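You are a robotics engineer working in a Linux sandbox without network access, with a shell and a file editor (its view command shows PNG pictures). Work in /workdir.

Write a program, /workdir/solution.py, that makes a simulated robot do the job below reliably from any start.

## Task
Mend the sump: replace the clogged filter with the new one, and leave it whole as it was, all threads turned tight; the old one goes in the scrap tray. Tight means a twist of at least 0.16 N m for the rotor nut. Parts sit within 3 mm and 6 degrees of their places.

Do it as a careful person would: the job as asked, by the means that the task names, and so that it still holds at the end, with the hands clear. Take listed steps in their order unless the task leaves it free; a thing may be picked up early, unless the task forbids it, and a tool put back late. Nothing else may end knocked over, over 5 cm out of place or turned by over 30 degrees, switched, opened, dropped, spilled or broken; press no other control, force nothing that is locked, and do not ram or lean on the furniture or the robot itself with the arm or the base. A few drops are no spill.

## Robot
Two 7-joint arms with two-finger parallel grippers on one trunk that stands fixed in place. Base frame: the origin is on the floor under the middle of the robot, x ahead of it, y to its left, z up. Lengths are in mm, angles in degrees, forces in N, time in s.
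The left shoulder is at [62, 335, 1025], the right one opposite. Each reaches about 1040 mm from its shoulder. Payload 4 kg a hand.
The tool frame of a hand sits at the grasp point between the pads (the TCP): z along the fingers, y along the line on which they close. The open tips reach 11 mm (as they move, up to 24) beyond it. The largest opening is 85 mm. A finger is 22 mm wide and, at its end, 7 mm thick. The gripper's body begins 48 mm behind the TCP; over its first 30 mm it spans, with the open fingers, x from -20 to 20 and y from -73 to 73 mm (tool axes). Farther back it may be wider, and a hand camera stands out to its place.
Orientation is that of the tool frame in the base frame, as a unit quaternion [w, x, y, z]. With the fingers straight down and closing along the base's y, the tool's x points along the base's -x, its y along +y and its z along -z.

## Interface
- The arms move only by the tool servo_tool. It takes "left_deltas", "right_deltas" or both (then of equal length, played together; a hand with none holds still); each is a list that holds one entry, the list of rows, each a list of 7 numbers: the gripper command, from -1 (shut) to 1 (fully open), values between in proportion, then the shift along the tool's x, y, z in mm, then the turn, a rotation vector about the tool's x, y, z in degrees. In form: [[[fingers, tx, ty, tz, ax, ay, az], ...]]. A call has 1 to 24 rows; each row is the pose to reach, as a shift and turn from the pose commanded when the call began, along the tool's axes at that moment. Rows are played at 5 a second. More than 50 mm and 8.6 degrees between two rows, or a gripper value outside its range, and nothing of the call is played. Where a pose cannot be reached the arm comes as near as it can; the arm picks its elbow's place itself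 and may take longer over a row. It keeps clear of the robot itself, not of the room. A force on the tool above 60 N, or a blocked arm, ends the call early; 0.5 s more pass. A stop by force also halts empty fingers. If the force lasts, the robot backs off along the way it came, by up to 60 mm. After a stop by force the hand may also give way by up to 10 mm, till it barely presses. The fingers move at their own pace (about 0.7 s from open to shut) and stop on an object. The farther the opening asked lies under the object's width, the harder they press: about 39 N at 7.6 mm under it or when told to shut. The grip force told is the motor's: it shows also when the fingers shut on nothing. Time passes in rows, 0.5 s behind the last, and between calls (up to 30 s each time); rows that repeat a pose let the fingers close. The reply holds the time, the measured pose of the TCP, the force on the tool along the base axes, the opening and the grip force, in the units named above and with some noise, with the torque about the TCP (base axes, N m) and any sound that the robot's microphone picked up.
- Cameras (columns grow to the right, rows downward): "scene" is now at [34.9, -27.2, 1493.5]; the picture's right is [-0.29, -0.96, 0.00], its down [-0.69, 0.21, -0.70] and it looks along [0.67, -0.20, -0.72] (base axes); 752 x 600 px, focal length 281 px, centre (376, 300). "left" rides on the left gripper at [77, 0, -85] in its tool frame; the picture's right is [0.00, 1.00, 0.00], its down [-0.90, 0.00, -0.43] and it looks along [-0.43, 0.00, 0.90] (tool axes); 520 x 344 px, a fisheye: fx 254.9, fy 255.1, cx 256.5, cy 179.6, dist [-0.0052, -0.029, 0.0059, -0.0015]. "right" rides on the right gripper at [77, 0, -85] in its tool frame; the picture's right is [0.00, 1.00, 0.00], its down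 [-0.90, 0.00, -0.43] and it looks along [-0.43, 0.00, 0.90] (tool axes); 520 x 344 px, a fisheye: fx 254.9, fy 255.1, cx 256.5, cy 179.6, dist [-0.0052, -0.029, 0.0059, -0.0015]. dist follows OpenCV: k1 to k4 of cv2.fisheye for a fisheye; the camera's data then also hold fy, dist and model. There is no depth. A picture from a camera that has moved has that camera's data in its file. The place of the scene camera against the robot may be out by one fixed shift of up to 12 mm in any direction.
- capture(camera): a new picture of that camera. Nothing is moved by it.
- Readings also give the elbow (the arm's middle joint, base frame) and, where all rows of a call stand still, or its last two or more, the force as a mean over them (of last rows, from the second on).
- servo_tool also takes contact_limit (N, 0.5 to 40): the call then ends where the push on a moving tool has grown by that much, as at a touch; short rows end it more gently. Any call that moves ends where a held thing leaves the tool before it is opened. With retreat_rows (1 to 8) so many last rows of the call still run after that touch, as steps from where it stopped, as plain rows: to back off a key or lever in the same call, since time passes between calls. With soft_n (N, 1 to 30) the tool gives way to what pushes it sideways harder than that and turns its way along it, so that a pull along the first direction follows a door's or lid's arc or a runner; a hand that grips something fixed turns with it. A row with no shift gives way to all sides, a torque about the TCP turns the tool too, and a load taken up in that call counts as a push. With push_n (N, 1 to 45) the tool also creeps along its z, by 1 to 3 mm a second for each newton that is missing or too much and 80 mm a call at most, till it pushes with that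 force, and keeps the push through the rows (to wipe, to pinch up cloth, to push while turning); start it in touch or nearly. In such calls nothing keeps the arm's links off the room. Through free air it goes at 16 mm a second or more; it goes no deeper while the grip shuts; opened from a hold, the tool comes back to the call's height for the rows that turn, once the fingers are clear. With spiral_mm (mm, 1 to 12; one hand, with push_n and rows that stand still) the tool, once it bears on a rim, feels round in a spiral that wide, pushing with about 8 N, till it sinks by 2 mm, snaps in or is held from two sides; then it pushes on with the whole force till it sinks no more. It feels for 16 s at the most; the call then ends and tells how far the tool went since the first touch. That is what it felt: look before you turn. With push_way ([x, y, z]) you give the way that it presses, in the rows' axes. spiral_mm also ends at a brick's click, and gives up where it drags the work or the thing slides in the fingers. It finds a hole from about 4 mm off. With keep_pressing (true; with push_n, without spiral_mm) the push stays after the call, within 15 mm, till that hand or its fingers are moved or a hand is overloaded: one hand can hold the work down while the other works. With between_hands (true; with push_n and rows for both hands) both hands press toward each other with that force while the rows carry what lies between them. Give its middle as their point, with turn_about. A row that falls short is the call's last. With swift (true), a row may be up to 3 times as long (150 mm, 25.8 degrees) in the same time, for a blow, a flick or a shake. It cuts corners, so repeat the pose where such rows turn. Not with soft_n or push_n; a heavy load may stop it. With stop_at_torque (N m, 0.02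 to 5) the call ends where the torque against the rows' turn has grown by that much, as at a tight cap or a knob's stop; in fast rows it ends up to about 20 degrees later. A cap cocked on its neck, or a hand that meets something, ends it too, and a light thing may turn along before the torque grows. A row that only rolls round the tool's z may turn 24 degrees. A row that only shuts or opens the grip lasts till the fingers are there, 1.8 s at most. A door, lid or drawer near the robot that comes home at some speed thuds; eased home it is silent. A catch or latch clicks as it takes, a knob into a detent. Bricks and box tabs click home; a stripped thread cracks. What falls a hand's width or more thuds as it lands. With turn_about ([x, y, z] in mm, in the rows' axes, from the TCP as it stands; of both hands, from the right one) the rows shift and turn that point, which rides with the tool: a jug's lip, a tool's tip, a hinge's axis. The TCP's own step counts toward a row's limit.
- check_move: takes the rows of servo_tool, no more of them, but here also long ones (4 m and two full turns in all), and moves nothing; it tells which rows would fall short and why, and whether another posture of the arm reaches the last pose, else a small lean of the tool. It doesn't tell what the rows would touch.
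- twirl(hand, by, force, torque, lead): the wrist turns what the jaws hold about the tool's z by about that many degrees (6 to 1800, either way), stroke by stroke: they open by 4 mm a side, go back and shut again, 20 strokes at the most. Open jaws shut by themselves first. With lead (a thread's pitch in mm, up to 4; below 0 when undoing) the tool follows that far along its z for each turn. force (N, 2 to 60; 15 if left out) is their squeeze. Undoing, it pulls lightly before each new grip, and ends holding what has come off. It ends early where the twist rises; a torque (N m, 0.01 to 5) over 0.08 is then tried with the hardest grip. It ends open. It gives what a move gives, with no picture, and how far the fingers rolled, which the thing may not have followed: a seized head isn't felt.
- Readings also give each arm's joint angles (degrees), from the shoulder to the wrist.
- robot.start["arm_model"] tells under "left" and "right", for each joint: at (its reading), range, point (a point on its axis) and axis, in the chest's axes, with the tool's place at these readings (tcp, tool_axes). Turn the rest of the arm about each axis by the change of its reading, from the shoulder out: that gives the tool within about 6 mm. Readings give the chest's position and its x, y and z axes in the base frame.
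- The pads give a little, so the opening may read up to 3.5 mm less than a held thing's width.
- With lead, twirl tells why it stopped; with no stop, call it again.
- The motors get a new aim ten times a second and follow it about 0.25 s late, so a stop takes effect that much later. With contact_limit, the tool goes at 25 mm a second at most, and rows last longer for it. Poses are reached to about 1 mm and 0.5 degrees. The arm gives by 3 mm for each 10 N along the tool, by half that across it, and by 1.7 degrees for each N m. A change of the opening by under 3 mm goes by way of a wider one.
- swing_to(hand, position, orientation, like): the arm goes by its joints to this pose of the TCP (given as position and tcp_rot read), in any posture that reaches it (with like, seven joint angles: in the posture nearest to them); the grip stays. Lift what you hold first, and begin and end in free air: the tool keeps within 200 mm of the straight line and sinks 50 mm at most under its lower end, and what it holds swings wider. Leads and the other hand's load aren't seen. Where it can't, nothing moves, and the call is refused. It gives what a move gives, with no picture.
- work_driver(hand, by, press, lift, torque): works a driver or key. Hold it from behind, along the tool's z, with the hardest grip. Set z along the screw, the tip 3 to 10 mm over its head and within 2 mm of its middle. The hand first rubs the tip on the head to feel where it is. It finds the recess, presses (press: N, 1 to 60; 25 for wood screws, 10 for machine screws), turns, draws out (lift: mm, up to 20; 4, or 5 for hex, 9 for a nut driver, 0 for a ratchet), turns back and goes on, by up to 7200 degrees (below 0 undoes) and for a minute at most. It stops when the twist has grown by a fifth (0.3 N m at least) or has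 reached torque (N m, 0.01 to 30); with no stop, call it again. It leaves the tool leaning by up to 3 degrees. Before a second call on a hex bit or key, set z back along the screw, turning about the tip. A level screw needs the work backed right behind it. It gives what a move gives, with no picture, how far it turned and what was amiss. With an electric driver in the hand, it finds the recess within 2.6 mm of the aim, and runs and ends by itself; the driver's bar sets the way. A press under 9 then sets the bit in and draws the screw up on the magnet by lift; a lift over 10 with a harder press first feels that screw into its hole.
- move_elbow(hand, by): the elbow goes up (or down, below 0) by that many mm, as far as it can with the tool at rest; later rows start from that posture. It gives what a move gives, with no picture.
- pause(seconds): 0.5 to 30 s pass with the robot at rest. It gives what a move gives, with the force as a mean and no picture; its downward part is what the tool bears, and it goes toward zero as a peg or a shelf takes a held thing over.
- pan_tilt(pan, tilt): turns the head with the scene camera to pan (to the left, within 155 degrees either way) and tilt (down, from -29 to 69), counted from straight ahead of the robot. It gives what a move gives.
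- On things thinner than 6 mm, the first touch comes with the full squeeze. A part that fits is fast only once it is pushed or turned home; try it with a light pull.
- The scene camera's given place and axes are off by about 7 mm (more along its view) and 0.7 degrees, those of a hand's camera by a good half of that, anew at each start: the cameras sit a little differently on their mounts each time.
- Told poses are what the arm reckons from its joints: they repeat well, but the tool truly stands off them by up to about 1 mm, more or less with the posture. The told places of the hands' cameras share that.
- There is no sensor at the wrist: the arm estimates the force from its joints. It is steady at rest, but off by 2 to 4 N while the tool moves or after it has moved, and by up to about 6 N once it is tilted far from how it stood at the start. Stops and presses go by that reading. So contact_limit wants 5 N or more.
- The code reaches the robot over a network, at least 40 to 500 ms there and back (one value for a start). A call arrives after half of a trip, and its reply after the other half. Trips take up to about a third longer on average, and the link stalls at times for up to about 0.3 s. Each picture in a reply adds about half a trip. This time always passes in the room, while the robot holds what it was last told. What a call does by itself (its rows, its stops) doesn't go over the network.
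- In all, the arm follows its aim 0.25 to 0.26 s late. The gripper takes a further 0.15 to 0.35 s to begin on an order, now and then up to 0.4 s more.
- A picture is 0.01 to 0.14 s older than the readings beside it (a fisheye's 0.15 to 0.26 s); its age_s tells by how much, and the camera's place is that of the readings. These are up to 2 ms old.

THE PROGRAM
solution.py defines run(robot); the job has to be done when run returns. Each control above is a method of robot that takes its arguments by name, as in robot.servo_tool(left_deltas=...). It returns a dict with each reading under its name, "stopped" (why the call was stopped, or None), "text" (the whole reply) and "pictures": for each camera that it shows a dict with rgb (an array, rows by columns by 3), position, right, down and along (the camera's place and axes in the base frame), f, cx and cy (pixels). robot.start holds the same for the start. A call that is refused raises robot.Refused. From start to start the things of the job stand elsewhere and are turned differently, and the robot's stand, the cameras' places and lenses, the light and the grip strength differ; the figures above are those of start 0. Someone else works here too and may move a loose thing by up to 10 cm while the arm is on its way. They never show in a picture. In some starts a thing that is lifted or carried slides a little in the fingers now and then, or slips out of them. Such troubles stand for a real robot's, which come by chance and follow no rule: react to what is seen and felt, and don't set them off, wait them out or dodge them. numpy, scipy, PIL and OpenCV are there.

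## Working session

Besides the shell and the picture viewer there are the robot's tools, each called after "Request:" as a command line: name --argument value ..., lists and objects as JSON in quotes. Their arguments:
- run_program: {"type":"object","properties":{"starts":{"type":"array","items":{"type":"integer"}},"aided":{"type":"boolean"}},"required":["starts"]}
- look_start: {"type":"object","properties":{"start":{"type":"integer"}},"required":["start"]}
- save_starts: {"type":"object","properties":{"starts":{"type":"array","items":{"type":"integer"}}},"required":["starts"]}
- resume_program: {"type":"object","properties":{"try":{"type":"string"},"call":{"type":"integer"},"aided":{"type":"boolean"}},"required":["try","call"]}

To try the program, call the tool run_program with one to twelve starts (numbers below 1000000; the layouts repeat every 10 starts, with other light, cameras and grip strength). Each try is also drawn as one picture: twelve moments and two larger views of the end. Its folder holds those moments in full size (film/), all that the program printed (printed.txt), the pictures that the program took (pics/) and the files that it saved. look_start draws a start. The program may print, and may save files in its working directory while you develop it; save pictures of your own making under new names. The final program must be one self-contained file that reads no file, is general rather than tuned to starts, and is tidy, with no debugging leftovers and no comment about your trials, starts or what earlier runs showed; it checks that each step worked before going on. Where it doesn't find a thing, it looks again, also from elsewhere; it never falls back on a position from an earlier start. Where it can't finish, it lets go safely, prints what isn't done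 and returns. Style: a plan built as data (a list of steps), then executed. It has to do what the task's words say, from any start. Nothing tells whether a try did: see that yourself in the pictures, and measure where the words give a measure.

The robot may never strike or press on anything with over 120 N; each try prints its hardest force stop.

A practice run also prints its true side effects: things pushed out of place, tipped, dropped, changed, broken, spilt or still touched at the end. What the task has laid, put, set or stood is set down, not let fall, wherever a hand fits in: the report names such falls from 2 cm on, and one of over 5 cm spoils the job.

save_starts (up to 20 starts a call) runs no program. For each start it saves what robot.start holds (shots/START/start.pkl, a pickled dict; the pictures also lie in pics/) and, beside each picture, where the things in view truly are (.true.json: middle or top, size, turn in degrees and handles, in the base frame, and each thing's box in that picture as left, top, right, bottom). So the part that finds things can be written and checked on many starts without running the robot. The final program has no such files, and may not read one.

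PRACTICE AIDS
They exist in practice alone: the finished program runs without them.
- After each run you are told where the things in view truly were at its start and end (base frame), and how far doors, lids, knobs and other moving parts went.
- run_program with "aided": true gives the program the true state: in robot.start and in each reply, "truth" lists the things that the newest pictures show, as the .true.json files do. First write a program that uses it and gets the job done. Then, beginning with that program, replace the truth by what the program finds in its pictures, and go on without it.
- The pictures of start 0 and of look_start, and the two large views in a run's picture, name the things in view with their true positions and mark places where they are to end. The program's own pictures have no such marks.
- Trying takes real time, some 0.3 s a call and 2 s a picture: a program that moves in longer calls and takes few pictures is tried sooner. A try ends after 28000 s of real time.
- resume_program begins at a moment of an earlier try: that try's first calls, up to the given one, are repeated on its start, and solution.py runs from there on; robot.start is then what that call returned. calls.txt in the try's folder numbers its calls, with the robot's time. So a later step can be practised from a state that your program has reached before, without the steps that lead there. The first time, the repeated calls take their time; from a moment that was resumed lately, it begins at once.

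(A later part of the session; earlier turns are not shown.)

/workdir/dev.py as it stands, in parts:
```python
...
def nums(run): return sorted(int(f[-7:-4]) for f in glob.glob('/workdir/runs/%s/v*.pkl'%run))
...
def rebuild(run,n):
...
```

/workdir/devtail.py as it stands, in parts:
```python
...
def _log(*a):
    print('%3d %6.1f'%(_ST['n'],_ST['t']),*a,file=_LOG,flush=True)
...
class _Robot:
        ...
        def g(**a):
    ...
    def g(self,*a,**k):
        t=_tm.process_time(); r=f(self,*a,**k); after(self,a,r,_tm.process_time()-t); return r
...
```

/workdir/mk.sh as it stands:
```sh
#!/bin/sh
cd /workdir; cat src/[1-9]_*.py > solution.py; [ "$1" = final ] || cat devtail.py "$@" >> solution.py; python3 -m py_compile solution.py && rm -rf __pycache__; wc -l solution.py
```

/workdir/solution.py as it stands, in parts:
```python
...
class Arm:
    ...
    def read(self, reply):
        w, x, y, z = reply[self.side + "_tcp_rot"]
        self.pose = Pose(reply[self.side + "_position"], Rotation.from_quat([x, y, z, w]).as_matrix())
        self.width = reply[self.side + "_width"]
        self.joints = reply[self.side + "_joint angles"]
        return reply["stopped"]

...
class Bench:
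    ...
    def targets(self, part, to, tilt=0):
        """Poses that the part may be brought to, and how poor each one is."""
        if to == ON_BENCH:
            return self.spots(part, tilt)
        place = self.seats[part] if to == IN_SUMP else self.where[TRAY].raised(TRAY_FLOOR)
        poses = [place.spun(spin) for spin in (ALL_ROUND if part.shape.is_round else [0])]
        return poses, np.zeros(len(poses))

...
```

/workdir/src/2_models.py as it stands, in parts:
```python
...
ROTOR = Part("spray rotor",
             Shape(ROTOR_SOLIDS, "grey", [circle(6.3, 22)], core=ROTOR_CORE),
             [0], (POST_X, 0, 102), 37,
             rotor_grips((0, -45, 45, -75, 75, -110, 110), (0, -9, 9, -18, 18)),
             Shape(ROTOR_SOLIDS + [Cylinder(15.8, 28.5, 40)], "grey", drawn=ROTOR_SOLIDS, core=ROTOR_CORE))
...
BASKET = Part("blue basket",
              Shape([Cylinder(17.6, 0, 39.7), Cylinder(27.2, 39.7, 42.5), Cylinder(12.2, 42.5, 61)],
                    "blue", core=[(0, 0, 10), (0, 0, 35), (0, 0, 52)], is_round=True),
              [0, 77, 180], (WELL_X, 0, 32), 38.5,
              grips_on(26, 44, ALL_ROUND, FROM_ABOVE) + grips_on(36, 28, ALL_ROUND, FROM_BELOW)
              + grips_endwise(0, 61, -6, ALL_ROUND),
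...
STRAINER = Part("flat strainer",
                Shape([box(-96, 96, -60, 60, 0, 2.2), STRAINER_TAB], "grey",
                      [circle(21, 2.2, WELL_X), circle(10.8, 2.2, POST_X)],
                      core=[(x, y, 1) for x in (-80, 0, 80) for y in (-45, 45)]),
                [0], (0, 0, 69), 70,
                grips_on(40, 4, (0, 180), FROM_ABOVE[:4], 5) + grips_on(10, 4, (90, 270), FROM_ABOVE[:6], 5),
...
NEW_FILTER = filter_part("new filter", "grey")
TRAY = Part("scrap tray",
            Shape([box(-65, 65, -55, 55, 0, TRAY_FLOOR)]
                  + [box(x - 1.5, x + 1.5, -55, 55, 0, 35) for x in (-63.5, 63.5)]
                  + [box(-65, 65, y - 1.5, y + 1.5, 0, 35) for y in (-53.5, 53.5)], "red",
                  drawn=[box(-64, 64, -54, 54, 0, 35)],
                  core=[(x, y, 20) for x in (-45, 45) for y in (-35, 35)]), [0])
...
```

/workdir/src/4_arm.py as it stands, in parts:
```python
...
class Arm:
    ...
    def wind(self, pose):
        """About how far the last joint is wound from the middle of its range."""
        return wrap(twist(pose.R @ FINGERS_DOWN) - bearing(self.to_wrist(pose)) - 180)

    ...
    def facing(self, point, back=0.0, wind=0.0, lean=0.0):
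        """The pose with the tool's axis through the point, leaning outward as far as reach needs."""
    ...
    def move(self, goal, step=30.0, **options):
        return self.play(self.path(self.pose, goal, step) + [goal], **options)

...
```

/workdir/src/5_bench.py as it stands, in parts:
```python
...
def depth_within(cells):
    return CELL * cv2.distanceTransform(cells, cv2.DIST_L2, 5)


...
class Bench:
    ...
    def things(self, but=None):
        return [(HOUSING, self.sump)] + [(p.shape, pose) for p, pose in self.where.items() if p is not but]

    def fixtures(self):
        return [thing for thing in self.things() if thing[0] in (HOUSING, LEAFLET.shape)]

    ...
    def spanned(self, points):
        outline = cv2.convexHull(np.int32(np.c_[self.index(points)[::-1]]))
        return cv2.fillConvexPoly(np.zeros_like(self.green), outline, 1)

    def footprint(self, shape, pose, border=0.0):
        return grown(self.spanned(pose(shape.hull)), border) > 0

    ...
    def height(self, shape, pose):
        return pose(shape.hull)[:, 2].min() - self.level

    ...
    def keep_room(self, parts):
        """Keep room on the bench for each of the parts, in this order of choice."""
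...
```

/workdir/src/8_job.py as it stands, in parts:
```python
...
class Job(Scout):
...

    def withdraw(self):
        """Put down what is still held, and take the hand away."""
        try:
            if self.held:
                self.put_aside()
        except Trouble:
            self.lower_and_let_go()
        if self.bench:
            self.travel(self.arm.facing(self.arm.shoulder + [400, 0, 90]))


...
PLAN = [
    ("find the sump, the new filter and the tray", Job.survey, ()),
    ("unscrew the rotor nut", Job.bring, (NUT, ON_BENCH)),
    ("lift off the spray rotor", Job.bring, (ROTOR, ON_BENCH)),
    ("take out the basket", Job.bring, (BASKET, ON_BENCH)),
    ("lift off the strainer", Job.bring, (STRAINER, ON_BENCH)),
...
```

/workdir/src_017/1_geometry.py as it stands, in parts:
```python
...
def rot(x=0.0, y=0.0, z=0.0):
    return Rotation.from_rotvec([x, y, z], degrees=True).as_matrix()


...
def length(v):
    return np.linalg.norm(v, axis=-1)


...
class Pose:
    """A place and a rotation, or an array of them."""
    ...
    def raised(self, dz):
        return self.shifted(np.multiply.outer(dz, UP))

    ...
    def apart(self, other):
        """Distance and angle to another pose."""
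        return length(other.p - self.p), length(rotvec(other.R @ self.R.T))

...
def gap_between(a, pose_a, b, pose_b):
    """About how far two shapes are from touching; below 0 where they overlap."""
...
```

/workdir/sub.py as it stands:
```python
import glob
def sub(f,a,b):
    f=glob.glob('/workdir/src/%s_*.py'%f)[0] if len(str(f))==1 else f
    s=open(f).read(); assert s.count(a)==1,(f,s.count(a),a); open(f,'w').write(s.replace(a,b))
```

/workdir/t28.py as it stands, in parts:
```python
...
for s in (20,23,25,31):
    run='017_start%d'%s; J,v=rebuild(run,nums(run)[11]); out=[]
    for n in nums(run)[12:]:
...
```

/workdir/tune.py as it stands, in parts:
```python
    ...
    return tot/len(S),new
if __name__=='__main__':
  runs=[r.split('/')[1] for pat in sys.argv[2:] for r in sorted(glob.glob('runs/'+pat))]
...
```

```bash
cd /workdir && cat > t31.py <<'EOF'
# kinematic dry run on random layouts
from dev import *
import sys,dev,io,contextlib
cache={}
def dry(seed):
    rng=np.random.default_rng(seed); s=int(rng.integers(10))
    run='017_start%d'%(20+s); J,v=rebuild(run,nums(run)[11]); b=J.bench; arm=J.arm
    sx,sy=rng.choice([618,668,668,718,718,768]),rng.choice([-55,-105,-155,-205,-255,-305])
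    d=np.r_[b.sump.p[:2]-[sx,sy],0]; arm.shoulder=arm.shoulder+d; dev.ROBOT_SPACE=[d+(0,-735,0),d+(0,735,0)]
    top=b.top()
    while True:
        f=Pose(b.sump.p+[rng.uniform(-100,170),rng.uniform(50,310),0]); t=Pose(b.sump.p+[rng.uniform(-45,190),rng.uniform(-510,-320),0],rot(z=rng.uniform(-130,-60)))
        if all(gap_between(p.shape,q,*fx)>25 for p,q in ((NEW_FILTER,f),(TRAY,t)) for fx in b.fixtures()) and max(length((q.p-arm.shoulder)[:2]) for q in (f,t))<850: break
    b.where[NEW_FILTER],b.where[TRAY]=f,t
    b.bare=top.copy()
    for sh,p in b.things(): 
        if b.height(sh,p)<10: b.bare[b.footprint(sh,p,8)]=0
    b.walled=depth_within(b.spanned(np.r_[b.cells[top>0],dev.ROBOT_SPACE]))<30
    arm.pose=arm.facing(b.sump((0,0,142)),60)
    b.keep_room([STRAINER,ROTOR,BASKET]); T=[0,0]
    def play(poses,**o):
        T[0]+=0.2*len(poses)+0.5; T[1]+=1
        prev=arm.pose
        for p in poses:
            d,a=prev.apart(p); assert d<=50 and a<=8.6,(d,a); prev=p
        arm.pose=poses[-1]; arm.joints=[0]*6+[arm.wind(arm.pose)]
        if arm.opening==0: arm.width=G[0].width-1
        elif arm.opening: arm.width=arm.opening
    G=[None]; arm.play=play; arm.joints=[0]*6+[arm.wind(arm.pose)]
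    def feel(goal,step):
        arm.move(goal if not J.held else goal.raised(4.5),step); return 0
    J.feel=feel
    def snap(*a): T[0]+=1; T[1]+=1; return v
    J.snap=snap; J.recognise=lambda p,vs,near:(1.0,near); J.find_seated=lambda p,vs:(1.0,b.seats[p]); J.find_tumbled=lambda *a:(0.0,None)
    dev.nozzle_contrast=lambda p,v:1
    gr=J.grasp; leans=[]
    def grasp(p,g): G[0]=g; leans.append(g.lean); return gr(p,g)
    J.grasp=grasp
    J.unscrew=lambda:None; arm.twirl=lambda *a,**k:'torque'
    out=io.StringIO(); res='ok'
    with contextlib.redirect_stdout(out):
        for name,act,args in PLAN[1:]:
            try: act(J,*args)
            except (Trouble,Failure) as e: res='FAIL '+name; break
        try: J.withdraw()
        except Trouble as e: res+=' withdraw '+str(e)
    print(seed,'sump',sx,sy,'filter',(f.p-d)[:2].round(),'tray',(t.p-d)[:2].round(),res,int(T[0]),leans,sorted(set(out.getvalue().split('\n'))-{''}),flush=True)
    return J
if __name__=='__main__':
    for seed in range(int(sys.argv[1]),int(sys.argv[2])): dry(seed)
EOF
(timeout 570 python3 t31.py 0 50 > o1.txt 2>&1 &  timeout 570 python3 t31.py 50 100 > o2.txt 2>&1; wait); cat o1.txt o2.txt | sort -k3,4 | cut -c1-230
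```

```text
3 sump 618 -105 filter [734.  96.] tray [ 595. -533.] ok 371 [0, 0, 0, 0, 0, 24, 0, 0, 0, 0] []
29 sump 618 -205 filter [783.  69.] tray [ 721. -680.] ok 384 [0, 0, 0, 0, 8, 24, 0, 0, 0, 0] []
65 sump 618 -205 filter [773. -26.] tray [ 661. -552.] ok 334 [0, 0, 0, 0, 0, 16, 0, 0, 0, 0] []
11 sump 618 -255 filter [553.  42.] tray [ 719. -695.] ok 353 [0, 0, 0, 0, 8, 0, 0, 0, 0, 0] []
44 sump 618 -255 filter [628.  47.] tray [ 611. -602.] ok 362 [0, 0, 0, 0, 0, 0, 0, 0, 0, 0] []
53 sump 618 -255 filter [607.  38.] tray [ 598. -638.] ok 353 [0, 0, 0, 0, 0, 0, 0, 0, 0, 0] []
25 sump 618 -305 filter [614. -51.] tray [ 607. -712.] ok 380 [0, 0, 0, 0, 0, 0, 0, 0, 0, 0] []
32 sump 618 -305 filter [699. -39.] tray [ 681. -755.] ok 356 [0, 0, 0, 0, 8, 0, 0, 0, 0, 0] []
85 sump 618 -305 filter [ 643. -131.] tray [ 780. -664.] ok 366 [0, 0, 0, 0, 16, 0, 0, 0, 0, 0] []
34 sump 618 -55 filter [584. 164.] tray [ 687. -415.] ok 398 [0, 0, 0, 0, 0, 8, 0, 0, 0, 0] []
18 sump 668 -105 filter [724.  69.] tray [ 652. -555.] ok 361 [0, 0, 0, 0, 0, 16, 0, 0, 0, 0] []
20 sump 668 -105 filter [601.  81.] tray [ 719. -601.] ok 390 [0, 0, 0, 0, 8, 0, 0, 0, 0, 0] []
38 sump 668 -105 filter [763. 110.] tray [ 842. -607.] ok 405 [0, 0, 0, 0, 24, 24, 0, 0, 0, 0] []
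54 sump 668 -105 filter [590.  95.] tray [ 643. -528.] ok 365 [0, 0, 0, 0, 0, 0, 0, 0, 0, 0] []
70 sump 668 -105 filter [655. 196.] tray [ 797. -528.] ok 427 [0, 0, 0, 0, 16, 16, 0, 0, 0, 0] []
75 sump 668 -105 filter [796.  49.] tray [ 780. -456.] ok 374 [0, 0, 0, 0, 8, 24, 0, 0, 0, 0] []
78 sump 668 -105 filter [708. 163.] tray [ 710. -507.] ok 364 [0, 0, 0, 0, 0, 24, 0, 0, 0, 0] []
8 sump 668 -105 filter [654. 150.] tray [ 827. -541.] ok 406 [0, 0, 0, 0, 16, 16, 0, 0, 0, 0] []
19 sump 668 -155 filter [687.  63.] tray [ 839. -656.] ok 410 [0, 0, 0, 0, 32, 8, 0, 0, 0, 0] []
33 sump 668 -155 filter [813. -39.] tray [ 761. -597.] ok 389 [0, 0, 0, 0, 8, 24, 0, 0, 0, 0] []
36 sump 668 -155 filter [809.  -0.] tray [ 784. -568.] ok 391 [0, 0, 0, 0, 16, 24, 0, 0, 0, 0] []
48 sump 668 -155 filter [707.  76.] tray [ 776. -501.] ok 374 [0, 0, 0, 0, 8, 16, 0, 0, 0, 0] []
60 sump 668 -155 filter [583. 153.] tray [ 826. -560.] ok 391 [0, 0, 0, 0, 16, 0, 0, 0, 0, 0] []
71 sump 668 -155 filter [773.  60.] tray [ 671. -656.] ok 360 [0, 0, 0, 0, 0, 24, 0, 0, 0, 0] []
91 sump 668 -155 filter [586. 137.] tray [ 714. -585.] ok 384 [0, 0, 0, 0, 0, 0, 0, 0, 0, 0] []
22 sump 668 -205 filter [592.  15.] tray [ 731. -527.] ok 375 [0, 0, 0, 0, 0, 0, 0, 0, 0, 0] []
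26 sump 668 -205 filter [586.  30.] tray [ 814. -611.] ok 390 [0, 0, 0, 0, 24, 0, 0, 0, 0, 0] []
58 sump 668 -205 filter [825. -45.] tray [ 684. -609.] ok 355 [0, 0, 0, 0, 0, 24, 0, 0, 0, 0] []
67 sump 668 -205 filter [789.  67.] tray [ 851. -578.] ok 379 [0, 0, 0, 0, 24, 24, 0, 0, 0, 0] []
68 sump 668 -205 filter [710.   4.] tray [ 665. -684.] ok 370 [0, 0, 0, 0, 0, 8, 0, 0, 0, 0] []
83 sump 668 -205 filter [756. -51.] tray [ 748. -634.] ok 378 [0, 0, 0, 0, 8, 8, 0, 0, 0, 0] []
24 sump 668 -255 filter [723. -73.] tray [ 756. -657.] ok 390 [0, 0, 0, 0, 16, 8, 0, 0, 0, 0] []
30 sump 668 -255 filter [593. -51.] tray [ 807. -600.] ok 370 [0, 0, 0, 0, 16, 0, 0, 0, 0, 0] []
35 sump 668 -255 filter [820.  41.] tray [ 646. -765.] ok 391 [0, 0, 0, 0, 8, 24, 0, 0, 0, 0] []
61 sump 668 -255 filter [723. -35.] tray [ 679. -677.] ok 363 [0, 0, 0, 0, 0, 8, 0, 0, 0, 0] []
73 sump 668 -255 filter [641.  51.] tray [ 675. -759.] ok 386 [0, 0, 0, 0, 8, 0, 0, 0, 0, 0] []
12 sump 668 -305 filter [ 818. -188.] tray [ 667. -688.] ok 384 [0, 0, 0, 0, 0, 16, 0, 0, 0, 0] []
49 sump 668 -305 filter [ 837. -123.] tray [ 649. -645.] ok 366 [0, 0, 0, 0, 0, 24, 0, 0, 0, 0] []
88 sump 668 -305 filter [717.  -4.] tray [ 697. -754.] ok 373 [0, 0, 0, 0, 16, 8, 0, 0, 0, 0] []
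94 sump 668 -305 filter [ 816. -124.] tray [ 745. -721.] ok 361 [0, 0, 0, 0, 16, 16, 0, 0, 0, 0] []
2 sump 668 -55 filter [685. 169.] tray [ 722. -445.] ok 364 [0, 0, 0, 0, 0, 24, 0, 0, 0, 0] []
81 sump 668 -55 filter [620. 224.] tray [ 837. -557.] ok 426 [0, 0, 0, 0, 24, 16, 0, 0, 0, 0] []
90 sump 668 -55 filter [705. 168.] tray [ 785. -513.] ok 409 [0, 0, 0, 0, 8, 24, 0, 0, 0, 0] []
27 sump 718 -105 filter [690. 150.] tray [ 779. -492.] ok 380 [0, 0, 8, 0, 8, 16, 0, 8, 0, 0] []
39 sump 718 -105 filter [680. 189.] tray [ 830. -470.] ok 407 [0, 0, 8, 8, 16, 24, 8, 8, 0, 0] []
52 sump 718 -105 filter [728. 144.] tray [ 690. -520.] ok 364 [0, 0, 8, 8, 8, 24, 8, 8, 0, 0] []
84 sump 718 -105 filter [699. 114.] tray [ 862. -464.] ok 390 [0, 0, 8, 0, 24, 16, 0, 8, 0, 0] []
86 sump 718 -105 filter [654.  50.] tray [ 753. -587.] ok 354 [0, 0, 8, 8, 8, 8, 8, 8, 0, 0] []
89 sump 718 -105 filter [670.  63.] tray [ 883. -437.] ok 393 [0, 0, 8, 8, 24, 8, 8, 8, 0, 0] []
21 sump 718 -155 filter [648. 144.] tray [ 832. -628.] ok 398 [0, 0, 0, 0, 24, 16, 0, 0, 0, 0] []
23 sump 718 -155 filter [677.  81.] tray [ 784. -586.] ok 380 [0, 0, 0, 0, 16, 8, 0, 0, 0, 0] []
43 sump 718 -155 filter [623. 113.] tray [ 811. -622.] ok 395 [0, 0, 0, 0, 24, 8, 0, 0, 0, 0] []
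56 sump 718 -155 filter [715.  48.] tray [ 734. -659.] ok 364 [0, 0, 0, 0, 8, 16, 0, 0, 0, 0] []
76 sump 718 -155 filter [724. 130.] tray [ 756. -631.] ok 392 [0, 0, 0, 0, 16, 24, 0, 0, 0, 0] []
0 sump 718 -205 filter [799.  13.] tray [ 818. -642.] ok 368 [0, 0, 0, 0, 24, 24, 0, 0, 0, 0] []
14 sump 718 -205 filter [808.  69.] tray [ 824. -611.] ok 371 [0, 0, 0, 0, 24, 24, 0, 0, 0, 0] []
37 sump 718 -205 filter [637.  28.] tray [ 748. -629.] ok 365 [0, 0, 8, 0, 8, 0, 0, 8, 0, 0] []
42 sump 718 -205 filter [792.  59.] tray [ 777. -672.] ok 366 [0, 0, 0, 0, 16, 24, 0, 0, 0, 0] []
47 sump 718 -205 filter [850. -22.] tray [ 715. -572.] ok 347 [0, 0, 0, 0, 0, 32, 0, 0, 0, 0] []
6 sump 718 -205 filter [707.  22.] tray [ 702. -705.] ok 374 [0, 0, 0, 0, 8, 8, 0, 0, 0, 0] []
62 sump 718 -205 filter [735.  61.] tray [ 823. -553.] ok 351 [0, 0, 0, 0, 16, 16, 0, 0, 0, 0] []
77 sump 718 -205 filter [661.  73.] tray [ 711. -651.] ok 375 [0, 0, 0, 0, 8, 8, 0, 0, 0, 0] []
1 sump 718 -255 filter [657.  42.] tray [ 746. -685.] ok 345 [0, 0, 0, 0, 16, 0, 0, 0, 0, 0] []
15 sump 718 -255 filter [768.  40.] tray [ 677. -596.] ok 367 [0, 0, 0, 0, 0, 24, 0, 0, 0, 0] []
16 sump 718 -255 filter [800.   4.] tray [ 708. -580.] ok 363 [0, 0, 0, 0, 0, 24, 0, 0, 0, 0] []
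45 sump 718 -255 filter [824.   6.] tray [ 793. -617.] ok 365 [0, 0, 0, 0, 16, 24, 0, 0, 0, 0] []
50 sump 718 -255 filter [766.  48.] tray [ 729. -642.] ok 364 [0, 0, 0, 0, 8, 16, 0, 0, 0, 0] []
55 sump 718 -255 filter [ 874. -187.] tray [ 788. -701.] ok 365 [0, 0, 0, 0, 24, 24, 0, 0, 0, 0] []
57 sump 718 -255 filter [ 845. -117.] tray [ 766. -735.] ok 376 [0, 0, 0, 0, 24, 24, 0, 0, 0, 0] []
59 sump 718 -255 filter [755.  41.] tray [ 708. -764.] ok 375 [0, 0, 0, 0, 16, 16, 0, 0, 0, 0] []
69 sump 718 -255 filter [802. -14.] tray [ 689. -762.] ok 381 [0, 0, 0, 0, 16, 24, 0, 0, 0, 0] []
7 sump 718 -255 filter [619.  11.] tray [ 709. -714.] ok 365 [0, 0, 0, 0, 16, 0, 0, 0, 0, 0] []
96 sump 718 -255 filter [766. -78.] tray [ 798. -635.] ok 367 [0, 0, 0, 0, 24, 8, 0, 0, 0, 0] []
99 sump 718 -255 filter [756.  48.] tray [ 818. -657.] ok 366 [0, 0, 0, 0, 24, 16, 0, 0, 0, 0] []
63 sump 718 -305 filter [ 671. -124.] tray [ 720. -782.] ok 384 [0, 0, 0, 0, 16, 0, 0, 0, 0, 0] []
92 sump 718 -305 filter [619. -89.] tray [ 683. -786.] ok 373 [0, 0, 0, 0, 16, 0, 0, 0, 0, 0] []
40 sump 718 -55 filter [709. 151.] tray [ 845. -544.] FAIL unscrew the rotor nut 125 [] ['rotor nut: it cannot be gripped where it lies']
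5 sump 718 -55 filter [751. 171.] tray [ 687. -459.] FAIL unscrew the rotor nut 125 [] ['rotor nut: it cannot be gripped where it lies']
80 sump 718 -55 filter [628. 150.] tray [ 811. -522.] FAIL unscrew the rotor nut 125 [] ['rotor nut: it cannot be gripped where it lies']
87 sump 718 -55 filter [665. 120.] tray [ 774. -529.] FAIL unscrew the rotor nut 125 [] ['rotor nut: it cannot be gripped where it lies']
95 sump 718 -55 filter [696. 192.] tray [ 759. -409.] FAIL unscrew the rotor nut 125 [] ['rotor nut: it cannot be gripped where it lies']
97 sump 718 -55 filter [691. 163.] tray [ 761. -552.] FAIL unscrew the rotor nut 125 [] ['rotor nut: it cannot be gripped where it lies']
10 sump 768 -105 filter [769. 110.] tray [ 750. -571.] FAIL unscrew the rotor nut 125 [] ['rotor nut: it cannot be gripped where it lies']
28 sump 768 -105 filter [728. 102.] tray [ 743. -475.] FAIL unscrew the rotor nut 125 [] ['rotor nut: it cannot be gripped where it lies']
46 sump 768 -105 filter [696.  46.] tray [ 800. -567.] FAIL unscrew the rotor nut 125 [] ['rotor nut: it cannot be gripped where it lies']
66 sump 768 -105 filter [688. 107.] tray [ 834. -454.] FAIL unscrew the rotor nut 125 [] ['rotor nut: it cannot be gripped where it lies']
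31 sump 768 -155 filter [716. 149.] tray [ 794. -553.] FAIL unscrew the rotor nut 125 [] ['rotor nut: it cannot be gripped where it lies']
74 sump 768 -155 filter [708.  49.] tray [ 837. -596.] FAIL unscrew the rotor nut 125 [] ['rotor nut: it cannot be gripped where it lies']
72 sump 768 -205 filter [853. -37.] tray [ 843. -608.] FAIL unscrew the rotor nut 125 [] ['rotor nut: it cannot be gripped where it lies']
82 sump 768 -205 filter [727. 100.] tray [ 819. -537.] FAIL unscrew the rotor nut 125 [] ['rotor nut: it cannot be gripped where it lies']
93 sump 768 -205 filter [787.  44.] tray [ 731. -529.] FAIL unscrew the rotor nut 125 [] ['rotor nut: it cannot be gripped where it lies']
13 sump 768 -255 filter [866. -81.] tray [ 752. -650.] FAIL unscrew the rotor nut 125 [] ['rotor nut: it cannot be gripped where it lies']
41 sump 768 -255 filter [684.  -6.] tray [ 760. -712.] FAIL unscrew the rotor nut 125 [] ['rotor nut: it cannot be gripped where it lies']
98 sump 768 -255 filter [826. -87.] tray [ 737. -738.] FAIL unscrew the rotor nut 125 [] ['rotor nut: it cannot be gripped where it lies']
4 sump 768 -305 filter [715. -28.] tray [ 851. -644.] FAIL unscrew the rotor nut 125 [] ['rotor nut: it cannot be gripped where it lies']
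51 sump 768 -305 filter [ 866. -145.] tray [ 839. -642.] FAIL unscrew the rotor nut 125 [] ['rotor nut: it cannot be gripped where it lies']
64 sump 768 -305 filter [683. -34.] tray [ 779. -642.] FAIL unscrew the rotor nut 125 [] ['rotor nut: it cannot be gripped where it lies']
79 sump 768 -305 filter [844. -14.] tray [ 736. -720.] FAIL unscrew the rotor nut 125 [] ['rotor nut: it cannot be gripped where it lies']
9 sump 768 -305 filter [818. -15.] tray [ 744. -745.] FAIL unscrew the rotor nut 125 [] ['rotor nut: it cannot be gripped where it lies']
17 sump 768 -55 filter [743. 159.] tray [ 836. -441.] FAIL unscrew the rotor nut 125 [] ['rotor nut: it cannot be gripped where it lies']
```

```bash
cd /workdir && cat > e6.py <<'EOF'
from sub import sub
sub(8,'''        except (Trouble, Failure) as trouble:
            print(f"Stopped''','''        except Exception as trouble:    # whatever it is, the hand must let go safely
            print(f"Stopped''')
EOF
python3 e6.py; cat >> devtail.py <<'EOF'
def _traced(f):
    def g(*a):
        try: return f(*a)
        except (Trouble,Failure): raise
        except Exception: _log(_tb.format_exc()); raise
    return g
PLAN[:]=[(a,_traced(b),c) for a,b,c in PLAN]
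EOF
./mk.sh final; awk 'length>116{print FILENAME": "FNR": "length}' src/*.py; python3 - <<'EOF'
import ast,re,collections
s=open('solution.py').read(); t=ast.parse(s)
names=[n.name for n in ast.walk(t) if isinstance(n,(ast.FunctionDef,ast.ClassDef))]
for n in t.body:
    if isinstance(n,ast.Assign): names+=[x.id for x in ast.walk(n.targets[0]) if isinstance(x,ast.Name)]
    if isinstance(n,(ast.Import,ast.ImportFrom)): names+=[a.asname or a.name for a in n.names]
names+=[n.attr for n in ast.walk(t) if isinstance(n,ast.Attribute) and isinstance(n.ctx,ast.Store)]
print('used once:',[n for n in set(names) if len(re.findall(r'\b%s\b'%n,s))<2])
for f in ast.walk(t):
    if isinstance(f,ast.FunctionDef):
        st={n.id for n in ast.walk(f) if isinstance(n,ast.Name) and isinstance(n.ctx,ast.Store)}|{a.arg for a in f.args.args}
        ld={n.id for n in ast.walk(f) if isinstance(n,ast.Name) and isinstance(n.ctx,ast.Load)}
        if st-ld-{'_','self'}: print(f.name,st-ld)
EOF
grep -n "open(\|pickle\|truth\|print(" solution.py
```

```text
1981 solution.py
src/3_vision.py: 397: 117
src/7_scout.py: 155: 117
src/7_scout.py: 194: 119
used once: ['__call__', '__getitem__', '__matmul__']
1050:    def footprint(self, shape, pose, border=0.0):
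1073:            unseen[self.footprint(shape, pose, 15)] = False
1109:        heights[self.footprint(Shape([Cylinder(10, 0, 1, POST_X)]), self.sump, CELL)] = 0
1162:            free[self.footprint(shape, pose)] = 0
1683:            bench.bare[bench.footprint(part.shape, pose, 15)] = 1
1701:        if target and to == ON_BENCH and bench.room_for(part)[bench.footprint(part.shape, target)].min() < 5:
1837:                print(f"{part.name}: {trouble}")
1906:                print(f"{ROTOR.name}: it is upside down")
1909:                print(f"{ROTOR.name}: {trouble}")
1928:                print(f"{NUT.name}: it is not tight on its seat")
1930:                print(f"{NUT.name}: {trouble}")
1974:            print(f"Stopped: {trouble}. Not done: " + "; ".join(step[0] for step in PLAN[number:]) + ".")
1977:        print("The filter is replaced and the sump is whole again.")
1981:        print(f"The hand could not be taken away: {trouble}.")
```

```bash
cd /workdir && ./mk.sh final && wc -l solution.py && python -c "import ast;ast.parse(open('solution.py').read())" && sed -n 1,200p solution.py
```

```text
1981 solution.py
1981 solution.py
"""Replace the clogged filter of a dishwasher sump.

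The sump is taken apart from the top (nut, rotor, basket, strainer), the filters are
exchanged, and it is built up again.  Parts are found by fitting models of their outlines
to the hand camera's pictures.  Lengths are in mm, angles in degrees, forces in N.
"""
import functools
import itertools
import math
from typing import NamedTuple

import cv2
import numpy as np
from scipy.ndimage import maximum_filter1d
from scipy.spatial.transform import Rotation

# ---------------------------------------------------------------- geometry

UP = np.array([0.0, 0.0, 1.0])
FINGERS_DOWN = np.diag([-1.0, 1.0, -1.0])


def rot(x=0.0, y=0.0, z=0.0):
    return Rotation.from_rotvec([x, y, z], degrees=True).as_matrix()


def rotvec(matrix):
    return Rotation.from_matrix(matrix).as_rotvec(degrees=True)


def unit(v):
    return v / (np.linalg.norm(v, axis=-1, keepdims=True) + 1e-12)


def wrap(angle):
    return (angle + 180.0) % 360.0 - 180.0


def length(v):
    return np.linalg.norm(v, axis=-1)


def bearing(v):
    return np.degrees(np.arctan2(v[..., 1], v[..., 0]))


def angle_between(a, b):
    return np.degrees(np.arccos(np.clip((unit(a) * unit(b)).sum(-1), -1.0, 1.0)))


def twist(R):
    """How much of a rotation is a turn about the z axis."""
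    return np.degrees(np.arctan2(R[..., 1, 0] - R[..., 0, 1], R[..., 0, 0] + R[..., 1, 1]))


def swing(a, b):
    """Rotation vector of the shortest turn that takes direction a to direction b."""
    return unit(np.cross(a, b)) * angle_between(a, b)


def ramp(value, zero, one):
    return np.clip((value - zero) / (one - zero), 0.0, 1.0)


class Pose:
    """A place and a rotation, or an array of them."""

    def __init__(self, p=(0.0, 0.0, 0.0), R=np.eye(3)):
        self.p, self.R = np.array(p, float), np.array(R, float)

    @staticmethod
    def stack(poses):
        return Pose([pose.p for pose in poses], [pose.R for pose in poses])

    def __getitem__(self, index):
        return Pose(self.p[index], self.R[index])

    def __matmul__(self, other):
        return Pose(self.p + (self.R @ other.p[..., None])[..., 0], self.R @ other.R)

    def __call__(self, points):
        shift = self.p[:, None] if self.p.ndim > 1 else self.p
        return np.asarray(points, float) @ np.swapaxes(self.R, -1, -2) + shift

    def inv(self):
        return Pose(-self.R.T @ self.p, self.R.T)

    def shifted(self, v):
        return Pose(self.p + v, self.R)

    def raised(self, dz):
        return self.shifted(np.multiply.outer(dz, UP))

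    def backed(self, distance):
        return self.shifted(-distance * self.axis)

    def spun(self, angle):
        """The same pose, turned about its own z axis."""
        return Pose(self.p, self.R @ rot(z=angle))

    def apart(self, other):
        """Distance and angle to another pose."""
        return length(other.p - self.p), length(rotvec(other.R @ self.R.T))

    @property
    def axis(self):
        return self.R[..., 2]

    @property
    def tilt(self):
        return angle_between(self.axis, UP)

    @property
    def yaw(self):
        return bearing(self.R[..., 0])


def circle(radius, z, x=0.0):
    """Points and tangents along a level circle."""
    a = np.linspace(0, 2 * np.pi, int(12 + 1.3 * radius), endpoint=False)
    return (np.c_[x + radius * np.cos(a), radius * np.sin(a), np.full(len(a), z)],
            np.c_[-np.sin(a), np.cos(a), np.zeros(len(a))])


def segment(a, b):
    """Points and tangents along a straight line."""
    a, b = np.array(a, float), np.array(b, float)
    n = max(1, round(0.9 * math.sqrt(np.linalg.norm(b - a))))
    return a + np.outer((np.arange(n) + 0.5) / n, b - a), np.tile(unit(b - a), (n, 1))


def polygon(corners, z):
    return [segment([*a, z], [*b, z]) for a, b in zip(corners, np.roll(corners, -1, 0))]


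def rectangle(x0, x1, y0, y1):
    return np.array([[x0, y0], [x1, y0], [x1, y1], [x0, y1]], float)


class Prism:
    """Convex solid: a counter-clockwise outline between two heights."""

    def __init__(self, corners, z0, z1):
        self.corners, self.z0, self.z1 = np.array(corners, float), z0, z1
        along = unit(np.roll(self.corners, -1, 0) - self.corners)
        self.normals = np.r_[np.c_[along[:, 1], -along[:, 0], 0 * along[:, 0]], [UP, -UP]]
        self.offsets = np.r_[(self.normals[:-2, :2] * self.corners).sum(1), z1, -z0]

    def gap(self, points):
        return (points @ self.normals.T - self.offsets).max(-1)

    def crosses(self, start, ends):
        """Which straight lines from start to the ends pass through the solid."""
        room = self.offsets - 0.2 - self.normals @ start
        rate = (ends - start) @ self.normals.T
        t = room / np.where(np.abs(rate) < 1e-9, 1e-9, rate)
        enter = np.where(rate <= -1e-9, t, 0.0).max(1)
        return enter < np.where(rate > -1e-9, t, 1.0).min(1)

    def edges(self, eye):
        if self.z1 - self.z0 < 2.5:
            return polygon(self.corners, self.z1 if eye[2] > self.z1 else self.z0)
        return (polygon(self.corners, self.z0) + polygon(self.corners, self.z1)
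                + [segment([*c, self.z0], [*c, self.z1]) for c in self.corners])

    def hull(self):
        rims = [e[0] for z in (self.z0, self.z1) for e in polygon(self.corners, z)]
        return np.concatenate(rims + [self.uprights(self.corners)])

    def filling(self, step):
        low, high = np.r_[self.corners.min(0), self.z0], np.r_[self.corners.max(0), self.z1]
        axes = map(np.linspace, low, high, 2 + ((high - low) // step).astype(int))
        grid = np.stack(np.meshgrid(*axes), -1).reshape(-1, 3)
        return grid[self.gap(grid) < 0.1]

    def uprights(self, corners):
        heights = np.linspace(self.z0, self.z1, 2 + int((self.z1 - self.z0) / 12))
        return np.array([[*c, z] for c in corners for z in heights])


class Cylinder(Prism):
    def __init__(self, radius, z0, z1, x=0.0):
        a = np.linspace(0, 2 * np.pi, 20, endpoint=False)
        super().__init__(np.c_[x + radius * np.cos(a), radius * np.sin(a)], z0, z1)
        self.radius, self.x = radius, x

    def edges(self, eye):
        lines = [circle(self.radius, z, self.x) for z in (self.z0, self.z1)]
        dx, dy = eye[0] - self.x, eye[1]
        if math.hypot(dx, dy) > 1.2 * self.radius:
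            half = math.acos(self.radius / math.hypot(dx, dy))
            for a in (math.atan2(dy, dx) - half, math.atan2(dy, dx) + half):
                xy = [self.x + self.radius * math.cos(a), self.radius * math.sin(a)]
                lines.append(segment([*xy, self.z0], [*xy, self.z1]))
        return lines

    def hull(self):
        rims = [circle(self.radius, z, self.x)[0] for z in (self.z0, self.z1)]
        return np.concatenate(rims + [self.uprights(self.corners[::4])])
```

Request:
run_program --starts '[32,33,34,35,36,37,38,39,40,41,42,43]'

```text
start 32: the program ran to its end; ended at 997 s after 283 calls; force stops 0; side effects: none; picture: runs/022_start32/film.png
truly, at the start (base frame, mm): filter middle [682.0, 130.0, 771.0], turned 28.0 degrees; flat strainer middle [668.0, -155.0, 819.0], turned -90.0 degrees; blue basket middle [668.0, -110.0, 802.0], turned -90.0 degrees; spray rotor middle [668.0, -200.0, 853.0], turned -90.0 degrees; rotor nut middle [668.0, -200.0, 874.0], turned -90.0 degrees; scrap tray top [857.0, -569.0, 744.0], turned -89.0 degrees
truly, at the end (base frame, mm): filter middle [669.0, -110.0, 777.0], turned 37.0 degrees; flat strainer middle [667.0, -155.0, 819.0], turned -90.0 degrees; blue basket middle [669.0, -110.0, 802.0], turned -87.0 degrees; spray rotor middle [668.0, -199.0, 853.0], turned -90.0 degrees; rotor nut middle [668.0, -200.0, 874.0], turned -97.0 degrees; clogged filter middle [860.0, -570.0, 775.0], turned -154.0 degrees; scrap tray top [858.0, -569.0, 744.0], turned -89.0 degrees
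The filter is replaced and the sump is whole again.

start 33: the program ran to its end; ended at 958 s after 252 calls; force stops 0; side effects: none; picture: runs/022_start33/film.png
truly, at the start (base frame, mm): filter middle [804.0, -56.0, 771.0], turned -150.0 degrees; flat strainer middle [668.0, -105.0, 819.0], turned -90.0 degrees; blue basket middle [668.0, -60.0, 802.0], turned -90.0 degrees; spray rotor middle [668.0, -150.0, 853.0], turned -90.0 degrees; rotor nut middle [668.0, -150.0, 874.0], turned -90.0 degrees; scrap tray top [664.0, -609.0, 744.0], turned -114.0 degrees
truly, at the end (base frame, mm): filter middle [668.0, -60.0, 777.0], turned -124.0 degrees; flat strainer middle [669.0, -105.0, 819.0], turned -90.0 degrees; blue basket middle [668.0, -60.0, 802.0], turned -89.0 degrees; spray rotor middle [669.0, -150.0, 853.0], turned -90.0 degrees; rotor nut middle [668.0, -150.0, 874.0], turned -104.0 degrees; clogged filter middle [668.0, -610.0, 775.0], turned -167.0 degrees; scrap tray top [666.0, -610.0, 744.0], turned -114.0 degrees
The filter is replaced and the sump is whole again.

start 34: the program ran to its end; ended at 1014 s after 269 calls; force stops 0; side effects: none; picture: runs/022_start34/film.png
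truly, at the start (base frame, mm): filter middle [589.0, -6.0, 771.0], turned 44.0 degrees; flat strainer middle [668.0, -205.0, 819.0], turned -90.0 degrees; blue basket middle [668.0, -160.0, 802.0], turned -90.0 degrees; spray rotor middle [668.0, -250.0, 853.0], turned -90.0 degrees; rotor nut middle [668.0, -250.0, 874.0], turned -90.0 degrees; scrap tray top [830.0, -567.0, 744.0], turned -103.0 degrees
truly, at the end (base frame, mm): filter middle [668.0, -161.0, 777.0], turned 57.0 degrees; flat strainer middle [669.0, -205.0, 819.0], turned -90.0 degrees; blue basket middle [668.0, -160.0, 802.0], turned -92.0 degrees; spray rotor middle [668.0, -250.0, 853.0], turned -89.0 degrees; rotor nut middle [668.0, -250.0, 874.0], turned -94.0 degrees; clogged filter middle [833.0, -568.0, 775.0], turned -163.0 degrees; scrap tray top [831.0, -567.0, 744.0], turned -103.0 degrees
The filter is replaced and the sump is whole again.

start 35: the program ran to its end; ended at 1022 s after 256 calls; force stops 0; side effects: none; picture: runs/022_start35/film.png
truly, at the start (base frame, mm): filter middle [725.0, 26.0, 771.0], turned 98.0 degrees; flat strainer middle [668.0, -255.0, 819.0], turned -90.0 degrees; blue basket middle [668.0, -210.0, 802.0], turned -90.0 degrees; spray rotor middle [668.0, -300.0, 853.0], turned -90.0 degrees; rotor nut middle [668.0, -300.0, 874.0], turned -90.0 degrees; scrap tray top [702.0, -744.0, 744.0], turned -106.0 degrees
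truly, at the end (base frame, mm): filter middle [667.0, -209.0, 777.0], turned 115.0 degrees; flat strainer middle [669.0, -254.0, 819.0], turned -90.0 degrees; blue basket middle [668.0, -209.0, 802.0], turned -85.0 degrees; spray rotor middle [668.0, -299.0, 853.0], turned -90.0 degrees; rotor nut middle [668.0, -300.0, 874.0], turned -105.0 degrees; clogged filter middle [703.0, -746.0, 775.0], turned -161.0 degrees; scrap tray top [702.0, -744.0, 744.0], turned -106.0 degrees
The filter is replaced and the sump is whole again.

start 36: the program ran to its end; ended at 1049 s after 278 calls; force stops 0; side effects: none; picture: runs/022_start36/film.png
truly, at the start (base frame, mm): filter middle [715.0, -42.0, 771.0], turned -14.0 degrees; flat strainer middle [668.0, -205.0, 819.0], turned -90.0 degrees; blue basket middle [668.0, -160.0, 802.0], turned -90.0 degrees; spray rotor middle [668.0, -250.0, 853.0], turned -90.0 degrees; rotor nut middle [668.0, -250.0, 874.0], turned -90.0 degrees; scrap tray top [774.0, -703.0, 744.0], turned -87.0 degrees
truly, at the end (base frame, mm): filter middle [668.0, -160.0, 777.0], turned 7.0 degrees; flat strainer middle [668.0, -204.0, 819.0], turned -90.0 degrees; blue basket middle [669.0, -160.0, 802.0], turned -89.0 degrees; spray rotor middle [668.0, -249.0, 853.0], turned -90.0 degrees; rotor nut middle [668.0, -250.0, 874.0], turned -115.0 degrees; clogged filter middle [776.0, -704.0, 775.0], turned -177.0 degrees; scrap tray top [774.0, -703.0, 744.0], turned -87.0 degrees
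The filter is replaced and the sump is whole again.

start 37: the program ran to its end; ended at 975 s after 271 calls; force stops 0; side effects: none; picture: runs/022_start37/film.png
truly, at the start (base frame, mm): filter middle [627.0, 149.0, 771.0], turned -123.0 degrees; flat strainer middle [718.0, -155.0, 819.0], turned -90.0 degrees; blue basket middle [718.0, -110.0, 802.0], turned -90.0 degrees; spray rotor middle [718.0, -200.0, 853.0], turned -90.0 degrees; rotor nut middle [718.0, -200.0, 874.0], turned -90.0 degrees; scrap tray top [680.0, -504.0, 744.0], turned -125.0 degrees; scrap tray middle [680.0, -504.0, 757.0], turned -125.0 degrees
truly, at the end (base frame, mm): filter middle [718.0, -109.0, 777.0], turned -119.0 degrees; flat strainer middle [719.0, -154.0, 819.0], turned -90.0 degrees; blue basket middle [719.0, -108.0, 802.0], turned -96.0 degrees; spray rotor middle [719.0, -200.0, 853.0], turned -90.0 degrees; rotor nut middle [718.0, -200.0, 874.0], turned -106.0 degrees; clogged filter middle [681.0, -503.0, 775.0], turned -159.0 degrees; scrap tray top [682.0, -504.0, 744.0], turned -125.0 degrees
flat strainer: it slipped out of the fingers
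The filter is replaced and the sump is whole again.

start 38: the program ran to its end; ended at 1032 s after 282 calls; force stops 0; side effects: none; picture: runs/022_start38/film.png
truly, at the start (base frame, mm): filter middle [645.0, 25.0, 771.0], turned -160.0 degrees; flat strainer middle [668.0, -205.0, 819.0], turned -90.0 degrees; blue basket middle [668.0, -160.0, 802.0], turned -90.0 degrees; spray rotor middle [668.0, -250.0, 853.0], turned -90.0 degrees; rotor nut middle [668.0, -250.0, 874.0], turned -90.0 degrees; scrap tray top [731.0, -549.0, 744.0], turned -70.0 degrees
truly, at the end (base frame, mm): filter middle [668.0, -160.0, 777.0], turned -147.0 degrees; flat strainer middle [668.0, -206.0, 819.0], turned -90.0 degrees; blue basket middle [669.0, -160.0, 802.0], turned -86.0 degrees; spray rotor middle [668.0, -250.0, 853.0], turned -90.0 degrees; rotor nut middle [668.0, -250.0, 874.0], turned -123.0 degrees; clogged filter middle [729.0, -548.0, 775.0], turned -160.0 degrees; scrap tray top [731.0, -549.0, 744.0], turned -70.0 degrees
rotor nut: the fingers did not close on it as they should
The filter is replaced and the sump is whole again.

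start 39: the program ran to its end; ended at 1024 s after 247 calls; force stops 0; side effects: none; picture: runs/022_start39/film.png
truly, at the start (base frame, mm): filter middle [606.0, -32.0, 771.0], turned 163.0 degrees; flat strainer middle [668.0, -205.0, 819.0], turned -90.0 degrees; blue basket middle [668.0, -160.0, 802.0], turned -90.0 degrees; spray rotor middle [668.0, -250.0, 853.0], turned -90.0 degrees; rotor nut middle [668.0, -250.0, 874.0], turned -90.0 degrees; scrap tray top [728.0, -599.0, 744.0], turned -76.0 degrees
truly, at the end (base frame, mm): filter middle [668.0, -161.0, 777.0], turned 180.0 degrees; flat strainer middle [669.0, -206.0, 819.0], turned -90.0 degrees; blue basket middle [668.0, -160.0, 802.0], turned -87.0 degrees; spray rotor middle [669.0, -250.0, 853.0], turned -90.0 degrees; rotor nut middle [668.0, -250.0, 874.0], turned -126.0 degrees; clogged filter middle [730.0, -599.0, 775.0], turned -156.0 degrees; scrap tray top [729.0, -599.0, 744.0], turned -76.0 degrees
The filter is replaced and the sump is whole again.

start 40: the program ran to its end; ended at 974 s after 288 calls; force stops 0; side effects: none; picture: runs/022_start40/film.png
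truly, at the start (base frame, mm): filter middle [727.0, -19.0, 771.0], turned 126.0 degrees; flat strainer middle [668.0, -205.0, 819.0], turned -90.0 degrees; blue basket middle [668.0, -160.0, 802.0], turned -90.0 degrees; spray rotor middle [668.0, -250.0, 853.0], turned -90.0 degrees; rotor nut middle [668.0, -250.0, 874.0], turned -90.0 degrees; scrap tray top [710.0, -558.0, 744.0], turned -113.0 degrees
truly, at the end (base frame, mm): filter middle [669.0, -161.0, 777.0], turned 146.0 degrees; flat strainer middle [669.0, -206.0, 819.0], turned -90.0 degrees; blue basket middle [669.0, -160.0, 802.0], turned -87.0 degrees; spray rotor middle [669.0, -250.0, 853.0], turned -90.0 degrees; rotor nut middle [668.0, -250.0, 874.0], turned -99.0 degrees; clogged filter middle [710.0, -558.0, 775.0], turned -165.0 degrees; scrap tray top [710.0, -558.0, 744.0], turned -113.0 degrees
spray rotor: it slipped out of the fingers
The filter is replaced and the sump is whole again.

start 41: the program ran to its end; ended at 970 s after 270 calls; force stops 0; side effects: none; picture: runs/022_start41/film.png
truly, at the start (base frame, mm): filter middle [833.0, -105.0, 771.0], turned 54.0 degrees; flat strainer middle [668.0, -155.0, 819.0], turned -90.0 degrees; blue basket middle [668.0, -110.0, 802.0], turned -90.0 degrees; spray rotor middle [668.0, -200.0, 853.0], turned -90.0 degrees; rotor nut middle [668.0, -200.0, 874.0], turned -90.0 degrees; scrap tray top [681.0, -485.0, 744.0], turned -67.0 degrees
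truly, at the end (base frame, mm): filter middle [669.0, -110.0, 777.0], turned 98.0 degrees; flat strainer middle [668.0, -156.0, 819.0], turned -90.0 degrees; blue basket middle [668.0, -111.0, 802.0], turned -100.0 degrees; spray rotor middle [668.0, -200.0, 853.0], turned -90.0 degrees; rotor nut middle [668.0, -200.0, 874.0], turned -89.0 degrees; clogged filter middle [679.0, -486.0, 775.0], turned -166.0 degrees; scrap tray top [682.0, -486.0, 744.0], turned -67.0 degrees
The filter is replaced and the sump is whole again.

start 42: the program ran to its end; ended at 1122 s after 292 calls; force stops 0; side effects: none; picture: runs/022_start42/film.png
truly, at the start (base frame, mm): filter middle [682.0, 130.0, 771.0], turned 28.0 degrees; flat strainer middle [668.0, -155.0, 819.0], turned -90.0 degrees; blue basket middle [668.0, -110.0, 802.0], turned -90.0 degrees; spray rotor middle [668.0, -200.0, 853.0], turned -90.0 degrees; rotor nut middle [668.0, -200.0, 874.0], turned -90.0 degrees; scrap tray top [857.0, -569.0, 744.0], turned -89.0 degrees
truly, at the end (base frame, mm): filter middle [668.0, -110.0, 777.0], turned 36.0 degrees; flat strainer middle [668.0, -154.0, 819.0], turned -90.0 degrees; blue basket middle [670.0, -109.0, 802.0], turned -98.0 degrees; spray rotor middle [669.0, -200.0, 853.0], turned -90.0 degrees; rotor nut middle [668.0, -200.0, 874.0], turned -98.0 degrees; clogged filter middle [860.0, -571.0, 775.0], turned -138.0 degrees; scrap tray top [858.0, -570.0, 744.0], turned -89.0 degrees
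clogged filter: it slipped out of the fingers
The filter is replaced and the sump is whole again.

start 43: the program ran to its end; ended at 1090 s after 289 calls; force stops 0; side effects: none; picture: runs/022_start43/film.png
truly, at the start (base frame, mm): filter middle [804.0, -56.0, 771.0], turned -150.0 degrees; flat strainer middle [668.0, -105.0, 819.0], turned -90.0 degrees; blue basket middle [668.0, -60.0, 802.0], turned -90.0 degrees; spray rotor middle [668.0, -150.0, 853.0], turned -90.0 degrees; rotor nut middle [668.0, -150.0, 874.0], turned -90.0 degrees; scrap tray top [664.0, -609.0, 744.0], turned -114.0 degrees
truly, at the end (base frame, mm): filter middle [668.0, -60.0, 777.0], turned -125.0 degrees; flat strainer middle [669.0, -104.0, 819.0], turned -90.0 degrees; blue basket middle [668.0, -59.0, 802.0], turned -91.0 degrees; spray rotor middle [668.0, -149.0, 853.0], turned -90.0 degrees; rotor nut middle [668.0, -150.0, 874.0], turned -97.0 degrees; clogged filter middle [663.0, -609.0, 775.0], turned -169.0 degrees; scrap tray top [664.0, -609.0, 744.0], turned -114.0 degrees
spray rotor: the fingers did not close on it as they should
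The filter is replaced and the sump is whole again.
```

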